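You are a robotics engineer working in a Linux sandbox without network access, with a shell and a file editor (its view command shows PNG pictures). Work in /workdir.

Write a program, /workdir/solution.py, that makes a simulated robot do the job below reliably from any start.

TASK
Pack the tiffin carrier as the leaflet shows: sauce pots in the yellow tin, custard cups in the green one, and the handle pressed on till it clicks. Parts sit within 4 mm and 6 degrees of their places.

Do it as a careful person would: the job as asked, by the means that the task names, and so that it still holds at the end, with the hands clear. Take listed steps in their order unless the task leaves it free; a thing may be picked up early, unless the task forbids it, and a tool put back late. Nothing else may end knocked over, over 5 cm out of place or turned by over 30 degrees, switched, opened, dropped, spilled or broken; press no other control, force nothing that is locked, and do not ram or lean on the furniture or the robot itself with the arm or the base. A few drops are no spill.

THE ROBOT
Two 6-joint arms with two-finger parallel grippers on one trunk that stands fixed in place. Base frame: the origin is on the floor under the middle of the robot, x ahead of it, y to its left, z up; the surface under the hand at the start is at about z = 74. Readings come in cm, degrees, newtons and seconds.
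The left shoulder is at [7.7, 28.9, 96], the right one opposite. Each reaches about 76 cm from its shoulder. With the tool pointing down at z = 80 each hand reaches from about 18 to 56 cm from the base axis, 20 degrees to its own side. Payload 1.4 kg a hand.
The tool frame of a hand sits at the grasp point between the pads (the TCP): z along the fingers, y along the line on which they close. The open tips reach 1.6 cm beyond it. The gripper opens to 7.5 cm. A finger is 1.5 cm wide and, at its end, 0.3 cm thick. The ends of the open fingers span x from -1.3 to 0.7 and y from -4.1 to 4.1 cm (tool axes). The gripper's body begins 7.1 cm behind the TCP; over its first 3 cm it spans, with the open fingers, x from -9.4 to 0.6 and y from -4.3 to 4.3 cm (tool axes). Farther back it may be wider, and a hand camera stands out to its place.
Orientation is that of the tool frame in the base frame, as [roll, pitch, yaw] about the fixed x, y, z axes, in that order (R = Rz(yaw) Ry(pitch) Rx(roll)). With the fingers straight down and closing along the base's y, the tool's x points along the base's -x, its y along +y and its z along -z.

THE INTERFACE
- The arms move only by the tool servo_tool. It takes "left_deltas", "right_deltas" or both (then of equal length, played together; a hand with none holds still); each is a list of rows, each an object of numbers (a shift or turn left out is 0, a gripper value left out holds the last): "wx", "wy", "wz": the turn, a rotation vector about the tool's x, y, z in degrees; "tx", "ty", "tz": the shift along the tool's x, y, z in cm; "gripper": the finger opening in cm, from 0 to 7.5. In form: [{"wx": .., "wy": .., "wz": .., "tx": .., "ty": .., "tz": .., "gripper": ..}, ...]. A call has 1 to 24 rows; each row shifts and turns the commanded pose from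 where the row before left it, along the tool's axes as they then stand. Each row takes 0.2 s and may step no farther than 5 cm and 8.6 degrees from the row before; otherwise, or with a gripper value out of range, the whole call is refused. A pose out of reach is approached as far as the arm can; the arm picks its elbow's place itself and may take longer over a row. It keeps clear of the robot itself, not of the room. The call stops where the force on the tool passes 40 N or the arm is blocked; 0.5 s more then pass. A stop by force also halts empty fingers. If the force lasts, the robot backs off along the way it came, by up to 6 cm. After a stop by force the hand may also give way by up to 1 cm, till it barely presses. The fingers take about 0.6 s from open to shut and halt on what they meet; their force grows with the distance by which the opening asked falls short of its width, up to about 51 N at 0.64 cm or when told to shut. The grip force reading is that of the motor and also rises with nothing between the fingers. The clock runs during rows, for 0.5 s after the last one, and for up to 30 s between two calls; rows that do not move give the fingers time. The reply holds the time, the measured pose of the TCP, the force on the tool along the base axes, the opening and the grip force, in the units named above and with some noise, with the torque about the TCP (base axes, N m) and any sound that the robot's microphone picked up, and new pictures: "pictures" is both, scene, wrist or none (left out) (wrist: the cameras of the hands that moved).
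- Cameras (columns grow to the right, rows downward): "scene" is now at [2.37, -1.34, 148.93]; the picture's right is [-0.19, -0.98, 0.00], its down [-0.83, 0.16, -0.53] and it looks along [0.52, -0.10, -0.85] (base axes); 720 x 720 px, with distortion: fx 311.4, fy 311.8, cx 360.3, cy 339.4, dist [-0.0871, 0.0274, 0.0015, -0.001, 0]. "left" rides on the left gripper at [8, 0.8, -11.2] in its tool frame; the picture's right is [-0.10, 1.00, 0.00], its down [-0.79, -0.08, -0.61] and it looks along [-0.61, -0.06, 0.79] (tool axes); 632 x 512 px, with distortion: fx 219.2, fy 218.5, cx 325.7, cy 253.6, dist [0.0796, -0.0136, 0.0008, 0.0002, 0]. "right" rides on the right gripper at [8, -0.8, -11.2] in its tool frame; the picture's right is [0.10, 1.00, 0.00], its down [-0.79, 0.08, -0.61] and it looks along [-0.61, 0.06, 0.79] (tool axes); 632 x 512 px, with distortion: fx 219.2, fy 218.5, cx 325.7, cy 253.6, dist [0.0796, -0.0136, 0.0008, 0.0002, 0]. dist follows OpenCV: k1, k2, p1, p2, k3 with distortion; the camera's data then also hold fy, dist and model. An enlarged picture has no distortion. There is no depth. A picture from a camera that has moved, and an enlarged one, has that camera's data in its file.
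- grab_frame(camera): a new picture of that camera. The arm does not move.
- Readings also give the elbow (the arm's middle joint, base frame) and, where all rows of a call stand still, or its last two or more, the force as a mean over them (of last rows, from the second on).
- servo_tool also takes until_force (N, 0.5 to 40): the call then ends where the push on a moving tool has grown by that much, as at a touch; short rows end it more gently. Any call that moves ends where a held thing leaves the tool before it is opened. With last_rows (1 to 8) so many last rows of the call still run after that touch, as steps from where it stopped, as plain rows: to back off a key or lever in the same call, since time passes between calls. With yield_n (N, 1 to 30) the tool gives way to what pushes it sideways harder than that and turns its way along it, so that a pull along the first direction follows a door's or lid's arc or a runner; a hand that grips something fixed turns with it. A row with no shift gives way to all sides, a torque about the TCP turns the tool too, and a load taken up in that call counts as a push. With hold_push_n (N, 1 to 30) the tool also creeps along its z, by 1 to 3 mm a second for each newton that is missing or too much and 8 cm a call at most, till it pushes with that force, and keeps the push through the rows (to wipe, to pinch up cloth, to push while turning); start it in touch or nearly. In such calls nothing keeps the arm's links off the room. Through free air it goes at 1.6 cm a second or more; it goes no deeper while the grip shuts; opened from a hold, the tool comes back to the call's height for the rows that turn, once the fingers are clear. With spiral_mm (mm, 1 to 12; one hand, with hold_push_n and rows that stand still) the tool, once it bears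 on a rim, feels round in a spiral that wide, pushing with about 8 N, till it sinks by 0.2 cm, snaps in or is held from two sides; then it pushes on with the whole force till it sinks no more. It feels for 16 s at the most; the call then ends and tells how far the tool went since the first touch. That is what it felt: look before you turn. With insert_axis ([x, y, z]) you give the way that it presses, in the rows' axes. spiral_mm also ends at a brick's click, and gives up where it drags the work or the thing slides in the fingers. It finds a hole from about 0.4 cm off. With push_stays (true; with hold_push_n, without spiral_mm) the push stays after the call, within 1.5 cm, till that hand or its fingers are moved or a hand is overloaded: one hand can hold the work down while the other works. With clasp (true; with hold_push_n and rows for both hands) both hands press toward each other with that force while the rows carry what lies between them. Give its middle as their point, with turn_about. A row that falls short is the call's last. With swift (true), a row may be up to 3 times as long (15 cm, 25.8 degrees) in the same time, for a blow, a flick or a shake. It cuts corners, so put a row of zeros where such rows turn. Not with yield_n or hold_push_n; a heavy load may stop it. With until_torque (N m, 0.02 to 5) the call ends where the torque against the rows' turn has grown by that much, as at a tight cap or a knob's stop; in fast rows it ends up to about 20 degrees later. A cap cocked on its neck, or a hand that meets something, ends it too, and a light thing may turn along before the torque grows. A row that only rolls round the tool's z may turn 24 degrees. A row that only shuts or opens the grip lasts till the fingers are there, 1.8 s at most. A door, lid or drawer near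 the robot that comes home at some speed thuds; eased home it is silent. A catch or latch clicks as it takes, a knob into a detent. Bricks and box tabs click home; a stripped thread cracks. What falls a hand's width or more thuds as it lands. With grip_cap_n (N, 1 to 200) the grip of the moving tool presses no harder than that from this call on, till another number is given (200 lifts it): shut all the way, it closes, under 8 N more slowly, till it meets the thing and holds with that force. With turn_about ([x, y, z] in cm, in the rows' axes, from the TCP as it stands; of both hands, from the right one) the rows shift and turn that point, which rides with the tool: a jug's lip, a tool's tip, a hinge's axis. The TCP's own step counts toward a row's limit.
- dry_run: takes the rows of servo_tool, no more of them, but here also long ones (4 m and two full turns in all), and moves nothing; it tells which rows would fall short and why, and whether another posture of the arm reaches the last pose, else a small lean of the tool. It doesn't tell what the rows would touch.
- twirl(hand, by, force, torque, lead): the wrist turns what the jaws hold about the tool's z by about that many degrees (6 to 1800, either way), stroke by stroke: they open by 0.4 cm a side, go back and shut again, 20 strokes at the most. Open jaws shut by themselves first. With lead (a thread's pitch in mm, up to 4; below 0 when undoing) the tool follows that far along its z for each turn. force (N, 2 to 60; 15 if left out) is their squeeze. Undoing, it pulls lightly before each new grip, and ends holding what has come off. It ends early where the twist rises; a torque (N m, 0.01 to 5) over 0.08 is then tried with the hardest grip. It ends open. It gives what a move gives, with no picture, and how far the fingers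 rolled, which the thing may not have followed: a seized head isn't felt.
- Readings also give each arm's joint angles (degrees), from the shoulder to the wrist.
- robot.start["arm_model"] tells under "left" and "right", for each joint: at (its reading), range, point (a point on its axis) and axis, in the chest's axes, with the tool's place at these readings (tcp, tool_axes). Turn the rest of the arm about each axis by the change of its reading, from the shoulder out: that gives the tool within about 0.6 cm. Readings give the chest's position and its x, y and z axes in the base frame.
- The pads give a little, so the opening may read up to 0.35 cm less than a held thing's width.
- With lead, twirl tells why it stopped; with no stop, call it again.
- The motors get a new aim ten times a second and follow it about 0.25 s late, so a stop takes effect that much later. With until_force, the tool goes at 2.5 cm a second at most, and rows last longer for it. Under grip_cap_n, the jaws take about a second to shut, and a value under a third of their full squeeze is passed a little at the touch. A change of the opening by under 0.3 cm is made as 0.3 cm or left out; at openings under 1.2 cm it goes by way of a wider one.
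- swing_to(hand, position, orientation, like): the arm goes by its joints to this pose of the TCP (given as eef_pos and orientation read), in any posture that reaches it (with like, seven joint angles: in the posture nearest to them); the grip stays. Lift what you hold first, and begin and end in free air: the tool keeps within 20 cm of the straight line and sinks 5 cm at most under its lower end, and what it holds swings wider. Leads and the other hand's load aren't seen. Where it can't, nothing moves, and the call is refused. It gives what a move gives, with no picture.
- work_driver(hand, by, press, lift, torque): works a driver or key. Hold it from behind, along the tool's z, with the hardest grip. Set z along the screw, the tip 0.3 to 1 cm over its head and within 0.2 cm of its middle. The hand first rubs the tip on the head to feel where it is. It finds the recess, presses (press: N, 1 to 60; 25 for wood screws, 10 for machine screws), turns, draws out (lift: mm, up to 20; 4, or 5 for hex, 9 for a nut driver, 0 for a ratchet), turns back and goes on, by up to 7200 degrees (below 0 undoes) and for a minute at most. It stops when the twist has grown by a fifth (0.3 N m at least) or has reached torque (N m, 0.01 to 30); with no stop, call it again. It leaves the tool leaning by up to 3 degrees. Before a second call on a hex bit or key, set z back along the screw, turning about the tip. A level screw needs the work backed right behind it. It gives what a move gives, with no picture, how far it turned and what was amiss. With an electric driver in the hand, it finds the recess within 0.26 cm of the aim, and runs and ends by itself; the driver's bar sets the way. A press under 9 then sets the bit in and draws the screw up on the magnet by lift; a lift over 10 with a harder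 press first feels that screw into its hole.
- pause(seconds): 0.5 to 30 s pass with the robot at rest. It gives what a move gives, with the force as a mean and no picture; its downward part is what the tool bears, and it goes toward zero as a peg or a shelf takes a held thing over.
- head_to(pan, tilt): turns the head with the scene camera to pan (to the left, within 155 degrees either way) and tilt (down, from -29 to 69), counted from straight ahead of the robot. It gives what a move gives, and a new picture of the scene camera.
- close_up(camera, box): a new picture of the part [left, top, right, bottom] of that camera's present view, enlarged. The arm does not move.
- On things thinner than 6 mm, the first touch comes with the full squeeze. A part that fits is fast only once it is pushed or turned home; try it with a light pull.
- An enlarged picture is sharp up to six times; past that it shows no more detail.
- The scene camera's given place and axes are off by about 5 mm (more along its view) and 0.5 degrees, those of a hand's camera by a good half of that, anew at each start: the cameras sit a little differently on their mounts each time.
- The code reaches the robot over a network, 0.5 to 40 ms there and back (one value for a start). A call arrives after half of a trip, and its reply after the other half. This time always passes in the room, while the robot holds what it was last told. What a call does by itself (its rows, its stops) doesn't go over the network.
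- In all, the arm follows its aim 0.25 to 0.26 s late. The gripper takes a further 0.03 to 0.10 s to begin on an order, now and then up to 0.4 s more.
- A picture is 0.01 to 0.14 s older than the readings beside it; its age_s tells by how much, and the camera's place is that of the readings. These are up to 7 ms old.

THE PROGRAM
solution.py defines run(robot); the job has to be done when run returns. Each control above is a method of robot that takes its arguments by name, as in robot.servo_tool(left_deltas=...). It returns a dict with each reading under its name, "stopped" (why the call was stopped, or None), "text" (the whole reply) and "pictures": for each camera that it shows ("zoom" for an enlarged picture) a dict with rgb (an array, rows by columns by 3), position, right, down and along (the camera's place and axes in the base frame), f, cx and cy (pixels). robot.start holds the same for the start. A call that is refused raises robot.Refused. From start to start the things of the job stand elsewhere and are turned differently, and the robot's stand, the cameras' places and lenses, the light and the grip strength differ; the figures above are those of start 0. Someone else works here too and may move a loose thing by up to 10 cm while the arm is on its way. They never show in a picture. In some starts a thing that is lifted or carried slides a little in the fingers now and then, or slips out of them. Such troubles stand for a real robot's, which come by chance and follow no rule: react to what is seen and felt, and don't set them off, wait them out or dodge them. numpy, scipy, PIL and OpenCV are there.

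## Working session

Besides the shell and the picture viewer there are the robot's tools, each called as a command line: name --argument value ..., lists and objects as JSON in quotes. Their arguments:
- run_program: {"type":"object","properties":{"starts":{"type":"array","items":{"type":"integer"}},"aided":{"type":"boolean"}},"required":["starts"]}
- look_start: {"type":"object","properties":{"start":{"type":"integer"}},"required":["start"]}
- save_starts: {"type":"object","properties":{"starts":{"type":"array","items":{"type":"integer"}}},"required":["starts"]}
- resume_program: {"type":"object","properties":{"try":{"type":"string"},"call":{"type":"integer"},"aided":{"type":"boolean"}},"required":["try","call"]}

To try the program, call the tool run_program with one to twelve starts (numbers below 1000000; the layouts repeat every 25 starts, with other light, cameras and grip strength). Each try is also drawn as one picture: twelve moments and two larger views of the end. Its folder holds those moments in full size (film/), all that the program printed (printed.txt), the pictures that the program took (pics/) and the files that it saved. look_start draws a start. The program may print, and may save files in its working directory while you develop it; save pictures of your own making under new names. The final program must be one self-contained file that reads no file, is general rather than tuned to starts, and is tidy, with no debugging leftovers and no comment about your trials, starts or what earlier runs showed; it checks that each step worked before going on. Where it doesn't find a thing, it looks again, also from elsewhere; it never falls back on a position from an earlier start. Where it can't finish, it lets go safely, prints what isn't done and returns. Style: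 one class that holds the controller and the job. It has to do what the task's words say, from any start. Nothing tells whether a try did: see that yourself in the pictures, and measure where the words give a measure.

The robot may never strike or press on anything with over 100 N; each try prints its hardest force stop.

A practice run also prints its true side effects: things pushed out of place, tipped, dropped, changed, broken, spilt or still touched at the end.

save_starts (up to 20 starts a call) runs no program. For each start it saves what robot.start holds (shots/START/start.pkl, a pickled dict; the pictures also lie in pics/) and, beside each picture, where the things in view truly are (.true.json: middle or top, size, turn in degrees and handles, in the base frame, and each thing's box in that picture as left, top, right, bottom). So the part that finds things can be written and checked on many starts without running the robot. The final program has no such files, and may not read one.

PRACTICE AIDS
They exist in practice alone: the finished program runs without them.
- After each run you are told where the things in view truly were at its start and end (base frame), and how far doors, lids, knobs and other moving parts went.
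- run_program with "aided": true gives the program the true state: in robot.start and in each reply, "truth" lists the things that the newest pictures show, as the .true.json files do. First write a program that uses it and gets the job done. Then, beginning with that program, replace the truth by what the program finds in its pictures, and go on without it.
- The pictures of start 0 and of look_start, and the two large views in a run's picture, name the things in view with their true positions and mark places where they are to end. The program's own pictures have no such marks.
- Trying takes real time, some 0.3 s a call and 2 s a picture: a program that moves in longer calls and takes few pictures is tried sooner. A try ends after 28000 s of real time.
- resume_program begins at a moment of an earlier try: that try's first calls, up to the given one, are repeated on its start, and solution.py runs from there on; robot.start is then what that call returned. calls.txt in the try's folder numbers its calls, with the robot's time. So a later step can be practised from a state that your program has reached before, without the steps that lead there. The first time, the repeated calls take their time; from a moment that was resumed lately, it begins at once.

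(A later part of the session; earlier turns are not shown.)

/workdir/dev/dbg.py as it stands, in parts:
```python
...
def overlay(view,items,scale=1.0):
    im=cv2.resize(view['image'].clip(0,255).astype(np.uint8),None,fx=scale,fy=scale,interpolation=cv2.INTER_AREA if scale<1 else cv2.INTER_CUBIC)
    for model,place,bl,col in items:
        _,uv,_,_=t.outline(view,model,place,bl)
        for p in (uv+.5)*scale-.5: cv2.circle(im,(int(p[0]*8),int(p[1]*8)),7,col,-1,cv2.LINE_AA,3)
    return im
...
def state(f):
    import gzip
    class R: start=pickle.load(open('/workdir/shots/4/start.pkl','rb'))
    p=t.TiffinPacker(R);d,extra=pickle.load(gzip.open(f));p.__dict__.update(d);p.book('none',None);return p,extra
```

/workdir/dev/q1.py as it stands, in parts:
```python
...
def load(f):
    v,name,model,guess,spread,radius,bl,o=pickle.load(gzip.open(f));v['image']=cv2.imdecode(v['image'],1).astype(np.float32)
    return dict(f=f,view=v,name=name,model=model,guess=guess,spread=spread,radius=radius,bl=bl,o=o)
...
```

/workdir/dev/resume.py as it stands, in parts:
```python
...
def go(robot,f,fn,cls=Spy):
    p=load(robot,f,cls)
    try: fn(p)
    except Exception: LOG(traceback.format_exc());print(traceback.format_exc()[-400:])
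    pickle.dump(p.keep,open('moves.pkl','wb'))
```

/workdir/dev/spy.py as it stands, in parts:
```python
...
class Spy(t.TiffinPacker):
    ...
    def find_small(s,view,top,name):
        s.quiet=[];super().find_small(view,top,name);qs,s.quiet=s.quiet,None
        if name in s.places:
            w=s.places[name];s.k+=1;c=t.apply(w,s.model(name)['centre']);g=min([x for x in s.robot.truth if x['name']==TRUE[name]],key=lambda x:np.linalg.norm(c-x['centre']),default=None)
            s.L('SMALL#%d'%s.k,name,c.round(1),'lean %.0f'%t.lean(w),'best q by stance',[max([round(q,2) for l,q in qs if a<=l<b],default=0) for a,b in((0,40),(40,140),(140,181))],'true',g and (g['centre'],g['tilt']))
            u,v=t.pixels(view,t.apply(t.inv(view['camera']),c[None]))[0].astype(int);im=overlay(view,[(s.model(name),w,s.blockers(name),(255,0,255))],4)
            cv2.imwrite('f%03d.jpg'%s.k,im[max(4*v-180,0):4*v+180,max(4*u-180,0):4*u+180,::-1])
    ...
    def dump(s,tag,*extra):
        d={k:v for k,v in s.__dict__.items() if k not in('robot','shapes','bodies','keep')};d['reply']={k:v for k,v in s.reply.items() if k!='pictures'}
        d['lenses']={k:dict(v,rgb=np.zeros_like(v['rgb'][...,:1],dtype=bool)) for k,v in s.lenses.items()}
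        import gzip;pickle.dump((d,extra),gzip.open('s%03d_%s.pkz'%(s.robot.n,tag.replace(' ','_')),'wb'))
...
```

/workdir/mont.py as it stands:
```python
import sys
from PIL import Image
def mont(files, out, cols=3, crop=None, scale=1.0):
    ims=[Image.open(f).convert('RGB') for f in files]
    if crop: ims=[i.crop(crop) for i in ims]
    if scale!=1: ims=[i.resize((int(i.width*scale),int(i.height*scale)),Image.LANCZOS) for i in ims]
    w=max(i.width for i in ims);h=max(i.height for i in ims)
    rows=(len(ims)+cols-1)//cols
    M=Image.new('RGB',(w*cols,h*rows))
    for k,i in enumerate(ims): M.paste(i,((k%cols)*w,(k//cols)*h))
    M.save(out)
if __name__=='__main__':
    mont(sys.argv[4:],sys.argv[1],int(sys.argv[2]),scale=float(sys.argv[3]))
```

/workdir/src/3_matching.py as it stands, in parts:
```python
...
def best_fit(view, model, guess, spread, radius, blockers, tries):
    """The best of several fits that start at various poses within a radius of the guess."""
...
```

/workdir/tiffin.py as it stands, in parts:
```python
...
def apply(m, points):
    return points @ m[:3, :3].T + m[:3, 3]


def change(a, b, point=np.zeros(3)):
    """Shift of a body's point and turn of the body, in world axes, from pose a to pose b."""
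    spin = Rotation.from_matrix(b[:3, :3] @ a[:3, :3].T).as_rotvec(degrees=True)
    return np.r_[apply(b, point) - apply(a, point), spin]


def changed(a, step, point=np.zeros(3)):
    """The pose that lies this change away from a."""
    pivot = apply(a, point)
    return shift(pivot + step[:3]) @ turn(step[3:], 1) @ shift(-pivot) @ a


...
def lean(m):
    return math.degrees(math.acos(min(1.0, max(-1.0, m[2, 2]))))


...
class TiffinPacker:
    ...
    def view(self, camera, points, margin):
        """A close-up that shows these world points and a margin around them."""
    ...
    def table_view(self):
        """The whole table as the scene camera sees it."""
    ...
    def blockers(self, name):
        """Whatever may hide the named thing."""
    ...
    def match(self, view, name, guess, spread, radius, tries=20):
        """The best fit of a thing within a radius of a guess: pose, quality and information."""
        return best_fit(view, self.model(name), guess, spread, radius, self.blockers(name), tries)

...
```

```bash
cd /workdir; cat ctx; ./ctx 035_start79 464 500 | cut -c1-220
```

```text
#!/bin/sh
# ctx RUNDIR FROM TO : log lines between two call numbers
awk -v a=$2 -v b=$3 '($1+0>=a && $1+0<=b) || (/TEXT/ && p) {print; p=1; next} {p=0}' runs/$1/log.txt | grep -v "err [rl]" | sed 's/  */ /g; s/\[ /[/g; s/ fr \[.*//' | cut -c1-140
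464 581s fit#218 scene frame q0.59 d [-0.11 0.02 0. 0.05 0.22 -0.19] [0.2 -0.4 0.5] -1
464 581s fit#219 scene lid q0.84 d [0.03 -0.11 0.01 -0.04 1.65 0.01] [0.2 -0.4 0.3]
464 581s PACKED lid [0.08 0.02 14.12] lean 1.7 true [([0.13, 0.04, 15.9], 2)]
464 581s fit#220 scene frame q0.58 d [0.04 -0.01 0. 0.05 0.27 0. ] [0.2 -0.4 0.5] -1
464 581s PLAN handle right grasp [-0.4 1.2 4.8] lean 19 relay [37.6 -27.1 75.3] yaw 0 cost 8.7 3.1s
467 593s travel right [57.7 -38.1 82.9] rest [0. -0.2 0. -0. 0.3 -0. ] q [-10. 54. 61. 46. 95. 36.]
468 593s fit#221 hand handle q0.48 d [0.2 0.09 -0.33 -4.32 1.48 0.24] 
468 593s TROUBLE the handle is not where it was
470 600s travel right [21.1 -45.1 107.4] rest [0.1 -0.3 -0.7 0.7 0.8 -0.3] q [-45. -15. 93. 83. 90. 0.]
472 600s SURVEY missing [] table 74.46 frame [0.2 -0.4 0.5] -1; handle [-0. -0.6 0.6] -0
473 600s fit#222 scene frame q0.61 d [-0.02 -0. 0. 0.05 0.23 0.17] [0.2 -0.4 0.5] -1
473 600s fit#223 scene lid q0.84 d [0.03 -0.11 0.01 -0.05 1.63 0.01] [0.2 -0.4 0.3]
473 600s PACKED lid [0.08 0.02 14.12] lean 1.6 true [([0.13, 0.04, 15.9], 2)]
473 600s fit#224 scene frame q0.58 d [0.04 -0.01 0. 0.05 0.27 -0.01] [0.2 -0.4 0.5] -1
473 600s TROUBLE no grasp brings the handle to its place
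475 600s SURVEY missing [] table 74.46 frame [0.2 -0.4 0.5] -1; handle [-0. -0.6 0.6] -0
476 600s fit#225 scene frame q0.61 d [-0.03 -0. 0. 0.05 0.22 0.16] [0.2 -0.4 0.5] -1
476 600s fit#226 scene lid q0.84 d [0.03 -0.11 0.01 -0.04 1.65 0.01] [0.2 -0.4 0.3]
476 600s PACKED lid [0.08 0.02 14.12] lean 1.6 true [([0.13, 0.04, 15.9], 2)]
476 600s fit#227 scene frame q0.58 d [0.04 -0.01 0. 0.05 0.27 0. ] [0.2 -0.4 0.5] -1
476 600s PLAN handle right grasp [-0.5 1.1 4.8] lean 34 relay [41.6 -31.1 75.3] yaw 0 cost 10.2 3.2s
478 615s travel right [59.4 -39.1 81.6] rest [0. 0.2 0.1 -0. -0.1 0. ] q [-8. 48. 78. 23. 105. 35.]
479 615s fit#228 hand handle q0.43 d [0.21 0.01 -0.23 -2.42 0.75 0.35] 
479 615s TROUBLE the handle is not where it was
481 622s travel right [21.1 -45.1 107.4] rest [0.1 -0.1 -0.3 1. 0.9 -0.2] q [-45. -15. 94. 82. 90. 0.]
483 622s SURVEY missing [] table 74.46 frame [0.2 -0.4 0.5] -1; handle [-0.1 -0.5 0.7] -0
484 622s fit#229 scene frame q0.61 d [-0.02 -0. 0. 0.05 0.22 0.16] [0.2 -0.4 0.5] -1
484 622s fit#230 scene lid q0.84 d [0.03 -0.11 0.01 -0.05 1.65 0.01] [0.2 -0.4 0.3]
484 622s PACKED lid [0.08 0.02 14.12] lean 1.6 true [([0.13, 0.04, 15.9], 2)]
484 622s fit#231 scene frame q0.58 d [0.04 -0.01 0. 0.05 0.27 -0. ] [0.2 -0.4 0.5] -1
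484 622s PLAN handle right grasp [-0.5 1.1 4.9] lean 36 direct [45.3 -10.8 90.9] yaw -64 cost 10.9 4.4s
487 637s travel right [59.1 -39.1 81.7] rest [0.3 0.3 0.2 0. -0.7 0.3] q [-11. 44. 88. 13. 97. 37.]
488 637s fit#232 hand handle q0.43 d [0.5 -0.1 -0.56 -2.62 1.49 0.54] 
488 637s TROUBLE the handle is not where it was
490 644s travel right [21.1 -45.1 107.4] rest [-0. -0.2 -0.4 1.1 1.5 -0.4] q [-45. -16. 94. 81. 90. -0.]
492 644s SURVEY missing [] table 74.46 frame [0.2 -0.4 0.5] -1; handle [0.2 -0.7 -0.1] 0
493 644s fit#233 scene frame q0.61 d [-0.02 -0. 0. 0.05 0.23 0.17] [0.2 -0.4 0.5] -1
493 644s fit#234 scene lid q0.84 d [0.03 -0.11 0.01 -0.05 1.63 0.01] [0.2 -0.4 0.3]
493 644s PACKED lid [0.08 0.02 14.12] lean 1.6 true [([0.13, 0.04, 15.9], 2)]
493 644s fit#235 scene frame q0.58 d [0.03 -0.01 0. 0.05 0.28 -0.01] [0.2 -0.4 0.5] -1
493 644s TROUBLE no grasp brings the handle to its place
495 644s SURVEY missing [] table 74.46 frame [0.2 -0.4 0.5] -1; handle [0. -0.7 0.4] -1
496 644s fit#236 scene frame q0.60 d [-0.02 -0. 0. 0.05 0.23 0.17] [0.2 -0.4 0.5] -1
496 644s fit#237 scene lid q0.84 d [0.03 -0.11 0.01 -0.05 1.64 0.01] [0.2 -0.4 0.3]
496 644s PACKED lid [0.08 0.02 14.12] lean 1.6 true [([0.13, 0.04, 15.9], 2)]
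496 644s fit#238 scene frame q0.58 d [0.04 -0.01 0. 0.05 0.27 -0. ] [0.2 -0.4 0.5] -1
496 644s PLAN handle right grasp [-0.4 1.1 5.1] lean 25 direct [45.3 -10.8 90.9] yaw -64 cost 11.1 7.1s
498 663s travel right [59.3 -39.4 81.6] rest [-0.3 0.4 -0.3 0.3 0.5 0.4] q [-14. 53. 68. 33. 87. 35.]
499 663s fit#239 hand handle q0.72 d [0. 0.38 -0.09 -1.39 2.75 0.89] 
```

```bash
cd /workdir; ./ctx 035_start79 135 163 | cut -c1-200
```

```text
140 150s settle 6 from [-0.11 0.1 -3.16 -0.03 -0.27 0.09] to [0.01 -0.01 -0.05 0.14 0.27 0. ]
141 150s fit#61 scene frame q0.77 d [0.01 -0.01 0. 0.02 0.02 -0.03] [0.2 -0.4 0.5] -1
143 150s fit#62 hand frame q0.66 d [0.04 0.23 -0.04 -0.37 -0.83 0.09] 
143 150s fit#63 scene yellow tin q0.90 d [-0.11 0.06 0.1 -0.29 -0.19 -0.33] [0. -0.4 0.7] -0
143 150s MISS [-0.08 0.14 0.08] [-0.02 0.17 0.05] z 14.9
146 153s settle 3 from [-0.05 0.16 0.06 0.12 -0. 0.3 ] to [0.03 0.01 0.06 0.12 -0. -0. ]
147 153s fit#64 scene frame q0.77 d [0.01 -0.01 0. 0.02 0.02 -0.02] [0.2 -0.4 0.5] -1
149 153s fit#65 hand frame q0.69 d [0.09 0.08 -0.18 -0.19 -0.1 0.03] 
149 153s fit#66 scene yellow tin q0.90 d [-0.11 0.02 0.12 -0.31 -0.22 -0.22] [0.1 -0.3 0.7] -1
149 153s MISS [0.04 0.03 0.06] [0.05 0.04 0.03] z 14.9
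150 156s straight rest [-0.04 -0.08 -0.52 -0.1 0. -0.09] open 0.25 grip 53.2
151 157s straight rest [0.07 0.06 -0. 0.07 0.07 0.77] open 0.25 grip 52.9
152 158s WIGGLE yellow tin 2
153 158s fit#67 scene frame q0.75 d [0. -0. 0. 0.02 0.02 -0.03] [0.2 -0.4 0.5] -1
155 158s fit#68 hand frame q0.69 d [0.07 0.03 -0.16 -0.27 -0.05 -0.14] 
155 158s fit#69 scene yellow tin q0.88 d [-0.1 0.03 0.08 -0.35 -0.15 -0.16] [0. -0.4 0.6] -1
155 158s MISS [0.09 0.04 -0.27] [-0.11 -0.06 -0.33] z 12.9
156 164s straight rest [0.19 0.15 -0.18 0.02 -0.22 0.38] open 0.25 grip 53.4
158 168s straight rest [-0.4 -0.12 -0.35 -0.47 0.99 0.1 ] open 2.24 grip 0.0
160 175s travel right [21.2 -45.7 107.9] rest [0.1 -0.2 -0.5 0.6 0.6 -0.6] q [-45. -15. 93. 82. 90. -1.]
162 175s SURVEY missing [] table 74.46 handle [-0.1 -0.5 0.7] -0; frame [0.2 -0.3 0.5] -0
163 175s fit#70 scene frame q0.72 d [-0.04 -0.16 0. 0.01 0.05 -0.15] [0.2 -0.4 0.5] -1
163 175s fit#71 scene yellow tin q0.94 d [-0.07 0. 0. 0.01 1.95 -0.33] [0.1 -0.4 0.5] -1
163 175s PACKED yellow tin [-0.03 -0.06 5.27] lean 1.9 true [([0.0, 0.0, 8.0], 2)]
163 175s fit#72 scene frame q0.71 d [-0.01 -0. -0. 0.02 0.06 -0.06] [0.2 -0.4 0.5] -1
163 175s PLAN first pot left grasp [-0.4 0. 3.2] lean 16 relay [32. 2. 74.5] yaw 0 cost 0.9 4.5s
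```

```bash
cd /workdir; d=runs/035_start79; python3 mont.py /tmp/m.png 2 1.0 $d/f221.jpg $d/f228.jpg $d/f232.jpg $d/f239.jpg
```

```text
(no output)
```

View /tmp/m.png

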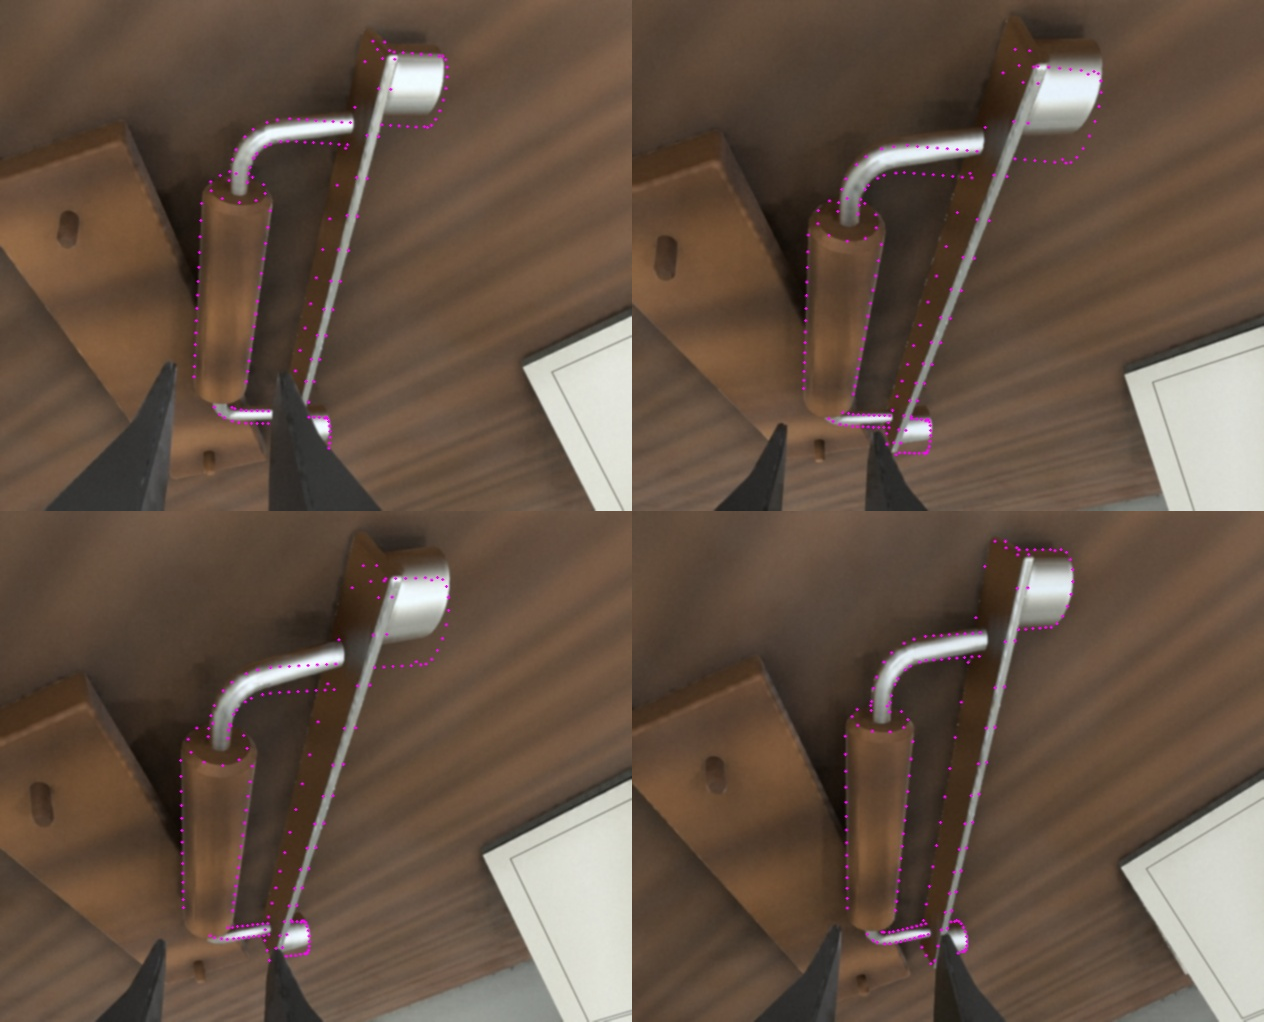

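```bash
cd /workdir; cat > dev/g5.py <<'EOF'
from dbg import *
import gzip,sys
for f in sys.argv[1:]:
    v,name,model,guess,spread,radius,bl,o=pickle.load(gzip.open(f));v['image']=cv2.imdecode(v['image'],1).astype(np.float32)
    print(f,name,spread,radius,'q0 %.2f'%o[1])
    for sp,tries in ((spread,20),(spread,60),(list(spread[:3])+[6]*3,20),(list(spread[:3])+[6]*3,60)):
        t0=time.time();r=t.best_fit(v,model,guess,sp,radius,bl,tries);print('  ',sp[3],tries,'q %.2f'%r[1],t.change(guess,r[0],model['centre']).round(2),'%.1fs'%(time.time()-t0))
EOF
cd dev; python3 g5.py ../runs/035_start79/m221.pkz ../runs/035_start79/m228.pkz ../runs/035_start79/m232.pkz; ls ../runs/03[5]*/m*.pkz | wc -l;  ls ../runs/*/m*.pkz | wc -l
```

```text
../runs/035_start79/m221.pkz handle [1.5, 1.5, 1.5, 3.0, 3.0, 3.0] 1.5 q0 0.48
   3.0 20 q 0.49 [ 0.21  0.09 -0.34 -4.46  1.51  0.26] 0.4s
   3.0 60 q 0.54 [ 0.25  0.05 -0.35 -4.28  1.97  0.32] 1.1s
   6 20 q 0.50 [ 0.37  0.05 -0.64 -6.83  0.88 -0.53] 0.4s
   6 60 q 0.64 [  0.14   0.13  -0.42 -10.94   6.72  -0.88] 1.1s
../runs/035_start79/m228.pkz handle [1.5, 1.5, 1.5, 3.0, 3.0, 3.0] 1.5 q0 0.43
   3.0 20 q 0.43 [ 0.29 -0.01 -0.29 -1.34  0.02  0.62] 0.4s
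   3.0 60 q 0.44 [ 0.21  0.01 -0.23 -2.63  0.88  0.28] 1.2s
   6 20 q 0.76 [ -0.01   0.19  -0.3  -10.09   8.32  -0.43] 0.2s
   6 60 q 0.76 [ -0.01   0.19  -0.3  -10.09   8.32  -0.43] 0.2s
../runs/035_start79/m232.pkz handle [1.5, 1.5, 1.5, 3.0, 3.0, 3.0] 1.5 q0 0.43
   3.0 20 q 0.43 [ 0.5  -0.1  -0.56 -2.77  1.62  0.52] 0.4s
   3.0 60 q 0.43 [ 0.5  -0.1  -0.56 -2.77  1.62  0.52] 1.2s
   6 20 q 0.75 [  0.14   0.11  -0.42 -10.11   8.16  -0.38] 0.3s
   6 60 q 0.75 [  0.14   0.11  -0.42 -10.11   8.16  -0.38] 0.3s
109
1437
```

```bash
cd /workdir; for d in runs/02[79]_start* runs/035_start*; do echo "== $d"; awk '/PLAN handle/{print; c=0; p=1} p&&/hand handle/{c++; if(c<=4) print; if(c==4) p=0} /TROUBLE/&&/handle/{print}' $d/log.txt | sed 's/  */ /g; s/\[ /[/g' | cut -c1-110; done
```

```text
== runs/027_start31
525 712s PLAN handle right grasp [-0.2 -1. 4.8] lean 1 relay [36.3 4. 74.3] yaw 135 cost 1.2 3.9s
528 723s fit#318 hand handle q0.73 d [0.01 -0.19 0.03 0.13 -0.4 0.59] 
530 725s fit#319 hand handle q0.70 d [-0.19 -0.32 0.02 0.5 -0.47 -0.19] 
532 727s fit#320 hand handle q0.73 d [-0.04 0.05 -0.08 0.49 0.02 0.02] 
536 731s fit#321 hand handle q0.70 d [0.03 -0.05 0.03 0.21 0.11 0.08] 
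550 760s PLAN handle left grasp [-0.7 -1. 4.8] lean 47 direct [44.8 -13.9 89.9] yaw 112 cost 1.9 0.9s
554 770s fit#325 hand handle q0.84 d [0.42 -0.04 0.35 -0.68 1.52 0.55] 
557 772s fit#326 hand handle q0.73 d [-0.07 0.3 -0.11 -0.01 1.01 0.28] 
559 774s fit#327 hand handle q0.67 d [0.01 0. 0.05 0. 0.2 0.03] 
564 780s fit#328 hand handle q0.73 d [-0.05 0.09 -0.06 0.08 0.31 -0.11] 
== runs/027_start35
454 559s PLAN handle right grasp [-0.5 1.1 5.1] lean 28 direct [37.6 0.7 90.9] yaw 134 cost 3.9 2.8s
458 571s fit#214 hand handle q0.76 d [-0.26 0.18 -0.03 0.18 1.99 -0.13] 
461 573s fit#215 hand handle q0.75 d [-0.07 -0.06 -0.01 0.17 0.94 0.08] 
463 575s fit#216 hand handle q0.70 d [-0.06 0.11 0.02 0.44 0.55 0.24] 
467 580s fit#217 hand handle q0.69 d [0.06 -0.13 -0.04 0.62 0.99 0.32] 
== runs/027_start37
525 641s PLAN handle right grasp [-0.5 -1.1 5.1] lean 40 direct [38.1 -1.6 90.6] yaw 132 cost 4.4 2.1s
529 652s fit#247 hand handle q0.82 d [0.06 0.13 -0.37 -0.8 -0.08 1.14] 
531 653s fit#248 hand handle q0.78 d [-0.05 -0.37 -0.01 -0.38 -0.08 -0.3 ] 
533 654s fit#249 hand handle q0.75 d [-0.02 -0.05 -0.02 -0.22 -0.09 -0.1 ] 
537 659s fit#250 hand handle q0.69 d [0. 0.03 0. -0.09 0.02 -0.19] 
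== runs/027_start4
== runs/029_start29
499 569s PLAN handle right grasp [-0.4 1.1 5.1] lean 21 direct [45.7 -11. 91. ] yaw -64 cost 3.7 0.2s
503 577s fit#230 hand handle q0.68 d [0.43 0.07 -0.39 1.36 -1.87 0.75] 
505 578s fit#231 hand handle q0.68 d [0.17 0.04 -0.13 1. -1.47 0.14] 
507 580s fit#232 hand handle q0.69 d [0.09 -0.01 -0.1 0.85 -1.2 0.02] 
511 584s fit#233 hand handle q0.69 d [0.17 0.03 -0.21 1.25 -1.89 0.15] 
511 584s TROUBLE the handle lies too askew in the fingers to be put in its place
522 600s TROUBLE no grasp brings the handle to its place
525 600s PLAN handle right grasp [-0.2 1. 5.1] lean 17 direct [45.7 -11. 91. ] yaw -64 cost 2.3 0.2s
527 608s fit#240 hand handle q0.71 d [-0.68 0.15 0.06 0.62 0.61 0.34] 
529 610s fit#241 hand handle q0.71 d [-0.03 0.01 0.04 0.31 -0.44 0.19] 
531 611s fit#242 hand handle q0.64 d [0.04 0.04 0.06 0.14 -0.19 -0.01] 
535 616s fit#243 hand handle q0.62 d [0.13 -0. 0.03 0.57 -0.87 0.09] 
602 678s TROUBLE the handle does not go onto the rods
617 704s PLAN handle right grasp [-0.2 0.9 5.3] lean 27 direct [45.7 -11.1 91. ] yaw -67 cost 2.4 0.2s
619 711s fit#295 hand handle q0.63 d [-0.02 0.11 0.23 1.55 1. 2.32] 
621 712s fit#296 hand handle q0.67 d [0. -0.13 0.06 1.16 0.72 0.2 ] 
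623 714s fit#297 hand handle q0.62 d [0.02 -0.17 0.02 1.02 0.66 -0.24] 
631 722s fit#298 hand handle q0.70 d [-0.13 0.03 0.18 1.22 1.01 0.3 ] 
775 836s TROUBLE the handle does not go onto the rods
791 862s PLAN handle right grasp [-0.2 1. 5.1] lean 16 direct [45.9 -11. 91. ] yaw -67 cost 2.1 1.9s
793 869s fit#363 hand handle q0.65 d [-0.46 0.4 -0.07 1.05 2.49 0.75] 
795 870s fit#364 hand handle q0.63 d [-0.04 0.01 -0.04 0.75 1.46 0.23] 
797 872s fit#365 hand handle q0.67 d [-0.07 -0.03 -0.02 0.96 1.46 0.3 ] 
801 876s fit#366 hand handle q0.63 d [-0.11 0.03 0.01 0.59 0.6 0.12] 
964 1011s TROUBLE the handle does not go onto the rods
981 1038s PLAN handle right grasp [-0.4 1.1 5.1] lean 22 direct [46. -11. 91.] yaw -66 cost 2.6 2.9s
983 1047s fit#443 hand handle q0.70 d [-0.06 0.38 -0.51 2.53 2.61 0.12] 
985 1048s fit#444 hand handle q0.74 d [-0.1 0.02 -0.04 1.84 1.81 0.25] 
987 1050s fit#445 hand handle q0.73 d [-0.01 -0.12 0.07 1.39 1.18 0.02] 
991 1054s fit#446 hand handle q0.71 d [-0.22 0.09 0.03 1.07 0.94 0.3 ] 
1037 1103s TROUBLE the handle is not in the carrier
1040 1103s PLAN handle right grasp [-0.2 -1. 5.1] lean 17 direct [46.1 -11. 91. ] yaw -66 cost 1.1 0.3s
1042 1111s fit#476 hand handle q0.72 d [-0.05 0.18 -0.63 0.04 2.03 -0.18] 
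1044 1113s fit#477 hand handle q0.63 d [-0.07 0.01 -0.14 0.23 1.9 -0.12] 
1046 1115s fit#478 hand handle q0.62 d [-0.06 -0.04 -0.03 0.2 1.58 -0.17] 
1050 1119s fit#479 hand handle q0.75 d [0.02 -0.06 -0.05 -0.27 1.39 -0.29] 
1142 1195s TROUBLE the handle does not go onto the rods
1156 1218s PLAN handle right grasp [-0.2 -1. 5.1] lean 16 direct [46.2 -11. 91. ] yaw -66 cost 1.8 0.5s
1158 1225s fit#528 hand handle q0.25 d [0.09 1.64 -0.34 -2.02 2.4 1.74] 
1158 1225s TROUBLE the handle is not where it was
1162 1230s PLAN handle right grasp [-0.2 1. 5.1] lean 15 direct [46.2 -11. 91. ] yaw -66 cost 4.6 3.2s
1165 1244s fit#531 hand handle q0.63 d [-0.28 -0.09 -0.55 -1.52 3.24 -0.36] 
1167 1246s fit#532 hand handle q0.60 d [-0.04 0.03 -0. -0.53 2.05 -0.52] 
1169 1247s fit#533 hand handle q0.63 d [0.04 -0.1 -0.15 -0.79 0.85 -0.06] 
1175 1254s TROUBLE the fingers do not come to rest around the handle
1180 1264s PLAN handle right grasp [-0.2 -1. 5.1] lean 15 direct [46.2 -10.8 91. ] yaw -68 cost 5.2 2.6s
1183 1274s fit#536 hand handle q0.68 d [-0.13 0.11 0.11 -1.66 2. -0.23] 
1190 1280s fit#537 hand handle q0.70 d [-0.71 -0.15 -0.59 -1.32 2.62 0.11] 
1196 1290s PLAN handle right grasp [-0.2 1. 5.1] lean 15 direct [46.2 -11. 91. ] yaw -65 cost 4.4 2.9s
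1199 1303s fit#540 hand handle q0.68 d [0.62 0.23 0.39 -0.74 0.55 -0.2 ] 
1205 1308s fit#541 hand handle q0.67 d [0.03 -0.11 0.08 -1.16 1.42 -0.15] 
1207 1310s fit#542 hand handle q0.68 d [0.04 -0.11 -0.14 -0.96 1.08 -0.04] 
1216 1325s PLAN handle right grasp [-0.2 -1. 5.1] lean 15 direct [46.2 -10.8 91. ] yaw -67 cost 4.2 2.8s
1218 1334s fit#545 hand handle q0.66 d [0.06 0.12 0.11 -0.95 0.59 -0.14] 
1225 1341s fit#546 hand handle q0.71 d [-0.89 0.32 -0.55 -0.76 1.71 0.79] 
1231 1350s PLAN handle right grasp [-0.2 1. 5.1] lean 15 direct [46.2 -10.8 91. ] yaw -66 cost 4.0 2.7s
1234 1362s fit#549 hand handle q0.65 d [0.8 -0.12 0.37 -0.1 0.51 -0.62] 
1241 1368s fit#550 hand handle q0.66 d [-0.11 -0.04 -0.07 -0.58 0.63 0.16] 
1243 1370s fit#551 hand handle q0.71 d [-0.21 -0.12 -0.38 -0.64 0.84 0.23] 
== runs/029_start33
521 626s PLAN handle right grasp [-0.2 1. 5.1] lean 20 direct [42.2 -8.6 90. ] yaw 120 cost 7.1 2.0s
525 636s fit#238 hand handle q0.67 d [0.02 0.18 -0.15 -0.76 0.41 0.41] 
528 638s fit#239 hand handle q0.72 d [0.07 -0.09 -0.04 -0.29 0.03 0.06] 
530 640s fit#240 hand handle q0.71 d [0.05 0.01 0.01 -0.56 0.17 -0.25] 
538 650s PLAN handle right grasp [-0.5 1. 5.3] lean 34 direct [42.2 -8.6 90. ] yaw 120 cost 7.7 1.8s
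542 661s fit#243 hand handle q0.83 d [-0.2 0.19 0.07 0.34 0.09 0.21] 
544 662s fit#244 hand handle q0.80 d [-0.04 -0.01 -0.01 -0.12 -0. -0.04] 
546 664s fit#245 hand handle q0.78 d [-0.07 0.01 -0.08 0.01 0.1 0.1 ] 
550 668s fit#246 hand handle q0.78 d [-0.1 -0.04 -0.05 -0.05 0.37 -0.03] 
== runs/029_start4
493 596s PLAN handle right grasp [-0.4 1.1 5.1] lean 23 direct [45.7 -10.6 90.3] yaw -63 cost 6.9 1.8s
497 606s fit#223 hand handle q0.81 d [0.21 -0.19 -0.27 -0.49 0.41 -0.03] 
499 607s fit#224 hand handle q0.82 d [0.09 -0.12 -0.04 -0.55 0.21 0.08] 
501 608s fit#225 hand handle q0.80 d [0.04 0.05 -0.05 -0.11 0.26 0.17] 
507 615s fit#226 hand handle q0.73 d [0.11 0.11 -0.09 0.28 0.7 0.52] 
== runs/029_start54
490 568s PLAN handle right grasp [-0.2 0.5 5.7] lean 51 direct [45.3 -11. 90.3] yaw -64 cost 0.9 0.2s
494 577s fit#228 hand handle q0.23 d [2.17 0.18 1.5 -2.56 0.88 -0.5 ] 
494 577s TROUBLE the handle is not where it was
499 584s PLAN handle right grasp [-0.2 0.9 5.3] lean 27 direct [45.3 -11. 90.3] yaw -64 cost 0.9 0.2s
502 592s fit#231 hand handle q0.69 d [0.5 0.07 -0.63 1.35 -1.18 0.55] 
505 594s fit#232 hand handle q0.66 d [0.2 -0.01 -0.13 0.82 -0.45 0.19] 
507 596s fit#233 hand handle q0.69 d [0.15 0.04 -0.11 0.63 -0.34 0.23] 
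513 602s fit#234 hand handle q0.68 d [0.06 0.04 0.12 -0.48 -0.48 -0.08] 
== runs/029_start56
519 642s TROUBLE no grasp brings the handle to its place
522 642s TROUBLE no grasp brings the handle to its place
525 642s PLAN handle right grasp [-0.2 -1. 5.1] lean 19 direct [47.3 -17.9 90. ] yaw 106 cost 3.3 2.5s
528 658s fit#223 hand handle q0.68 d [0.03 0.03 0.2 -0.9 0.26 0.36] 
532 661s fit#224 hand handle q0.64 d [-0.05 0.04 0.03 -0.29 -0.02 -0.15] 
534 663s fit#225 hand handle q0.65 d [-0.01 0.03 -0.01 -0.17 0.09 -0.16] 
538 668s fit#226 hand handle q0.65 d [-0.06 0.01 -0.12 -0.9 1.34 -1.06] 
571 703s TROUBLE the handle is not in the carrier
== runs/029_start62
473 575s PLAN handle right grasp [-0.4 -1.1 5.1] lean 28 direct [42.5 -5.6 89.9] yaw 124 cost 5.8 1.7s
477 585s fit#214 hand handle q0.80 d [-0.01 0.35 0.03 -1.1 0.54 0.32] 
479 587s fit#215 hand handle q0.84 d [-0.03 -0.08 -0.04 -0.53 0.24 -0.24] 
481 588s fit#216 hand handle q0.78 d [-0.04 -0. -0.01 -0.06 0.18 0. ] 
485 592s fit#217 hand handle q0.80 d [-0.06 0.11 -0.04 0.15 0.06 0.17] 
== runs/035_start25
452 563s PLAN handle right grasp [-0.2 -1. 4.9] lean 8 direct [46. -12.4 90.9] yaw -66 cost 1.7 0.4s
455 570s fit#221 hand handle q0.59 d [-0.16 0.14 -0.05 -1.06 1.86 0.22] 
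460 574s fit#222 hand handle q0.61 d [0.06 0.01 0.1 -0.25 0.76 -0.17] 
462 576s fit#223 hand handle q0.61 d [0.01 0.09 -0.06 -0.17 0.58 -0.11] 
468 582s fit#224 hand handle q0.71 d [-0.02 -0.04 -0.01 -1.41 1.11 -0.32] 
== runs/035_start26
514 640s PLAN handle right grasp [-0.2 -1. 4.9] lean 6 direct [43.1 -8.2 91. ] yaw 122 cost 4.2 6.8s
518 656s fit#245 hand handle q0.62 d [0.22 0.07 -0.19 -1.21 0.31 0.16] 
520 657s fit#246 hand handle q0.67 d [-0.06 -0.04 -0.01 -0.53 0.29 -0.22] 
522 659s fit#247 hand handle q0.71 d [-0.05 -0.24 -0.01 -0.38 0.08 -0.34] 
526 664s fit#248 hand handle q0.61 d [-0.1 0.03 0. -0.17 0.04 -0.12] 
== runs/035_start27
662 761s PLAN handle right grasp [-0.5 -1. 5.3] lean 39 direct [45.2 -12.6 90.4] yaw 114 cost 4.3 4.8s
666 774s fit#291 hand handle q0.79 d [0.26 -0.42 -0.34 -3.12 1.35 0.23] 
670 778s fit#292 hand handle q0.79 d [0.23 -0.2 -0.17 -1.6 0.44 -0.18] 
672 780s fit#293 hand handle q0.75 d [0.19 -0.74 -0.36 1.25 -3.53 0.46] 
681 789s fit#294 hand handle q0.76 d [0.05 -0.19 -0.05 0.77 -2.29 0.79] 
== runs/035_start30
547 673s PLAN handle right grasp [-0.4 -1.2 4.8] lean 15 relay [36.9 -28. 73.9] yaw 135 cost 1.1 3.5s
551 685s fit#263 hand handle q0.76 d [0.16 0. -0.23 -1.75 0.68 0.73] 
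553 686s fit#264 hand handle q0.74 d [0.05 -0.1 0.01 -1.07 0.28 0.06] 
555 688s fit#265 hand handle q0.69 d [-0.04 -0.03 -0.06 -0.6 0.14 -0.14] 
559 693s fit#266 hand handle q0.71 d [0.1 -0.02 0.28 -1.27 -0.32 -0.22] 
569 709s PLAN handle right grasp [-0.2 -1. 5.1] lean 15 direct [42.2 -9.2 89.5] yaw -60 cost 1.6 0.4s
571 716s fit#271 hand handle q0.57 d [-0.27 0.25 -0.12 -1.46 2.36 -0.21] 
575 719s fit#272 hand handle q0.61 d [-0.05 0.04 -0.02 -0.98 1.65 -0.13] 
577 721s fit#273 hand handle q0.62 d [-0.03 -0.05 -0.07 -1.11 1.78 -0.33] 
583 728s fit#274 hand handle q0.66 d [-0.05 -0.04 -0.03 -2.32 2.32 -0.42] 
== runs/035_start79
464 581s PLAN handle right grasp [-0.4 1.2 4.8] lean 19 relay [37.6 -27.1 75.3] yaw 0 cost 8.7 3.1s
468 593s fit#221 hand handle q0.48 d [0.2 0.09 -0.33 -4.32 1.48 0.24] 
468 593s TROUBLE the handle is not where it was
473 600s TROUBLE no grasp brings the handle to its place
476 600s PLAN handle right grasp [-0.5 1.1 4.8] lean 34 relay [41.6 -31.1 75.3] yaw 0 cost 10.2 3.2s
479 615s fit#228 hand handle q0.43 d [0.21 0.01 -0.23 -2.42 0.75 0.35] 
479 615s TROUBLE the handle is not where it was
484 622s PLAN handle right grasp [-0.5 1.1 4.9] lean 36 direct [45.3 -10.8 90.9] yaw -64 cost 10.9 4.4s
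488 637s fit#232 hand handle q0.43 d [0.5 -0.1 -0.56 -2.62 1.49 0.54] 
488 637s TROUBLE the handle is not where it was
493 644s TROUBLE no grasp brings the handle to its place
496 644s PLAN handle right grasp [-0.4 1.1 5.1] lean 25 direct [45.3 -10.8 90.9] yaw -64 cost 11.1 7.1s
499 663s fit#239 hand handle q0.72 d [0. 0.38 -0.09 -1.39 2.75 0.89] 
504 668s fit#240 hand handle q0.70 d [-0.01 -0.33 0.24 -1.21 1.57 -0.3 ] 
506 670s fit#241 hand handle q0.72 d [-0.12 -0.08 -0.19 -1.22 1.73 -0.07] 
515 679s fit#242 hand handle q0.71 d [0.11 0.17 -0.04 -0.22 1.1 0.44] 
== runs/035_start81
511 662s PLAN handle right grasp [-0.2 -1. 4.8] lean 1 relay [38.1 2. 74.5] yaw 135 cost 1.3 3.6s
514 673s fit#254 hand handle q0.74 d [0.08 0.14 0.22 -0.32 0.44 0.56] 
516 674s fit#255 hand handle q0.72 d [-0.04 -0.07 -0. 0.03 0.27 0.06] 
518 676s fit#256 hand handle q0.74 d [-0.09 -0.07 -0.03 0.07 0.55 -0.09] 
522 681s fit#257 hand handle q0.62 d [-0.04 -0.04 0.03 0.17 0.38 -0.02] 
536 709s PLAN handle left grasp [-0.7 -1. 4.9] lean 48 direct [45.9 -13.7 90.1] yaw 112 cost 1.7 0.7s
540 720s fit#262 hand handle q0.82 d [0.04 0.02 -0.09 0.28 2.51 0.89] 
543 722s fit#263 hand handle q0.76 d [0.13 0.21 -0.03 0.05 0.63 0.18] 
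545 724s fit#264 hand handle q0.70 d [-0.02 0.06 0. 0.21 0.18 0.11] 
549 728s fit#265 hand handle q0.74 d [-0.03 0.1 -0.02 0.13 0.09 -0.2 ] 
```

```bash
cd /workdir; ls runs/035_start79/pics | awk -F_ '$1>=460 && $1<=465'; grep -n "^46[0-4]" runs/035_start79/calls.txt | cut -c1-150; cat dev/resume.py
```

```text
461_zoom.json
461_zoom.png
463_zoom.json
463_zoom.png
460:460 579.8 s servo_tool
461:461 581.0 s servo_tool
462:462 581.0 s close_up
463:463 581.1 s close_up
464:464 581.4 s close_up
"""Resume harness: Spy with the state of an earlier try."""
from spy import *
import gzip
def load(robot,f,cls=Spy):
    class R:
        start=pickle.load(open('/workdir/shots/4/start.pkl','rb'));Refused=robot.Refused
    p=cls(R);d,extra=pickle.load(gzip.open(f));p.__dict__.update(d)
    p.robot=Rob(robot);p.robot.n=int(os.path.basename(f)[1:4]);p.k=0
    p.reply=dict(p.reply,**{k:v for k,v in robot.start.items()})
    p.book('handle',p.packed.get('handle'))if 'handle' not in p.places else (lambda h:(p.book('handle',None),p.places.__setitem__('handle',h)))(p.places['handle'])
    return p
def go(robot,f,fn,cls=Spy):
    p=load(robot,f,cls)
    try: fn(p)
    except Exception: LOG(traceback.format_exc());print(traceback.format_exc()[-400:])
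    pickle.dump(p.keep,open('moves.pkl','wb'))
```

```bash
cd /workdir; ls runs/035_start79/*.pkz | grep "/s" | tr '\n' ' '; cat > solution.py <<'EOF'
import sys; sys.path.insert(0,'/workdir/dev')
from resume import *
def fn(p):
    H=p.places['handle'];tv=p.table_view();near=p.view('scene',t.apply(H,p.model('handle')['cloud']),1.5)
    pickle.dump((tv,near,p.robot.truth),open('views.pkl','wb'))
def run(robot): go(robot,'/workdir/runs/035_start79/s464_handle.pkz',fn)
EOF
```

```text
runs/035_start79/s020_frame.pkz runs/035_start79/s050_blue_tin.pkz runs/035_start79/s108_yellow_tin.pkz runs/035_start79/s163_first_pot.pkz runs/035_start79/s186_first_pot.pkz runs/035_start79/s219_second_pot.pkz runs/035_start79/s244_second_pot.pkz runs/035_start79/s290_green_tin.pkz runs/035_start79/s339_first_cup.pkz runs/035_start79/s373_second_cup.pkz runs/035_start79/s411_lid.pkz runs/035_start79/s464_handle.pkz runs/035_start79/s468_trouble.pkz runs/035_start79/s473_handle.pkz runs/035_start79/s473_trouble.pkz runs/035_start79/s476_handle.pkz runs/035_start79/s479_trouble.pkz runs/035_start79/s484_handle.pkz runs/035_start79/s488_trouble.pkz runs/035_start79/s493_handle.pkz runs/035_start79/s493_trouble.pkz runs/035_start79/s496_handle.pkz runs/035_start79/s544_press.pkz 
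```

resume_program --try "035_start79" --call 464 --aided true

```text
start 79: the program ran to its end; ended at 582 s after 3 calls; force stops 0; side effects: none; picture: runs/036_start79/film.png
truly, at the start (base frame, cm): carrier frame middle [46.9, -10.3, 82.8], turned -89.0 degrees; blue tin middle [37.0, 9.6, 76.5], turned 168.0 degrees; yellow tin middle [31.2, -10.1, 76.5], turned 78.0 degrees; green tin middle [39.0, -29.0, 76.5], turned -90.0 degrees; sauce pot middle [54.9, 8.6, 75.4], turned -6.0 degrees; sauce pot middle [51.4, 20.6, 75.4], turned -91.0 degrees; custard cup middle [33.6, -42.6, 75.3], turned 132.0 degrees; custard cup middle [35.3, -50.8, 75.3], turned -77.0 degrees; cream lid middle [62.8, -10.5, 75.6], turned -23.0 degrees; carrier handle middle [61.2, -37.5, 75.7], turned -45.0 degrees
truly, at the end (base frame, cm): carrier frame middle [45.0, -10.4, 82.8], turned -63.0 degrees; blue tin middle [45.1, -10.4, 77.3], turned 117.0 degrees; yellow tin middle [45.0, -10.4, 82.0], turned 117.0 degrees; green tin middle [45.0, -10.4, 86.5], turned -63.0 degrees; sauce pot middle [44.0, -8.0, 81.6], turned -130.0 degrees; cream lid middle [45.1, -10.5, 89.9], turned -28.0 degrees; carrier handle middle [61.2, -37.5, 75.7], turned -45.0 degrees
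```

```bash
cd /workdir/dev; cat > g6.py <<'EOF'
from dbg import *
p,_=state('/workdir/runs/035_start79/s464_handle.pkz')
tv,near,truth=pickle.load(open('/workdir/runs/036_start79/views.pkl','rb'))
print([x for x in truth if 'handle' in x['name']], 'board' , p.places.get('peg board'))
H=p.places['handle'];m=p.model('handle');print('lean',t.lean(H))
ims=[]
for nm,v in(('table',tv),('near',near)):
    print(nm,v['image'].shape,v['f'])
    for roll in (-24,-16,-8,0,8,16,24):
        g=t.changed(H,np.r_[0,0,0,H[:3,0]*roll],m['centre'])
        r=p.match(v,'handle',g,[1,1,.3,5,5,8],1.0,8)
        print('  ',roll,'q %.2f'%r[1],t.change(H,r[0],m['centre']).round(1),'lean %.0f'%t.lean(r[0]))
        if nm=='near' and roll in(-16,0): ims.append(overlay(v,[(m,r[0],p.blockers('handle'),(255,0,255))]))
cv2.imwrite('/tmp/m.png',np.hstack(ims)[...,::-1])
EOF
python3 g6.py
```

```text
[{'name': 'carrier handle', 'centre': [61.2, -37.5, 75.7], 'size': [15.4, 2.0, 5.8], 'yaw': -45.0, 'tilt': 82, 'foot_top_z': [73.7, 77.7]}] board [[ -0.91  -0.42  -0.    60.7 ]
 [  0.42  -0.91  -0.   -43.86]
 [ -0.    -0.     1.    74.46]
 [  0.     0.     0.     1.  ]]
lean 94.80374945761
table (719, 1394, 3) 793.8
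   -24 q 0.77 [ -0.3   0.1   0.1 -13.   12.5  -1. ] lean 77
   -16 q 0.77 [ -0.3   0.1   0.  -11.5  10.3  -1. ] lean 79
   -8 q 0.76 [-0.2  0.1 -0.  -8.9  7.5 -0.9] lean 83
   0 q 0.72 [-0.  -0.   0.   0.1 -0.   0. ] lean 95
   8 q 0.75 [-0.   0.1  0.   3.1 -2.4  0.5] lean 99
   16 q 0.73 [ 0.   0.1  0.   4.6 -3.5  0.8] lean 101
   24 q 0.57 [ -0.3   0.3   0.   13.1 -14.    1. ] lean 114
near (720, 720, 3) 2241.6
   -24 q 0.74 [-0.4  0.1  0.  -9.8  9.2 -0.9] lean 81
   -16 q 0.74 [-0.4  0.1  0.  -9.7  9.  -0.9] lean 82
   -8 q 0.75 [-0.4  0.1  0.  -9.5  8.9 -0.9] lean 82
   0 q 0.57 [-0.1 -0.   0.  -4.7  3.4 -0.5] lean 89
   8 q 0.55 [-0.  -0.1  0.  -0.3  0.5 -0. ] lean 94
   16 q 0.38 [ -0.3   0.2   0.   11.2 -12.1   1. ] lean 111
   24 q 0.38 [ -0.1  -0.    0.   12.3 -11.4   1.1] lean 112
```

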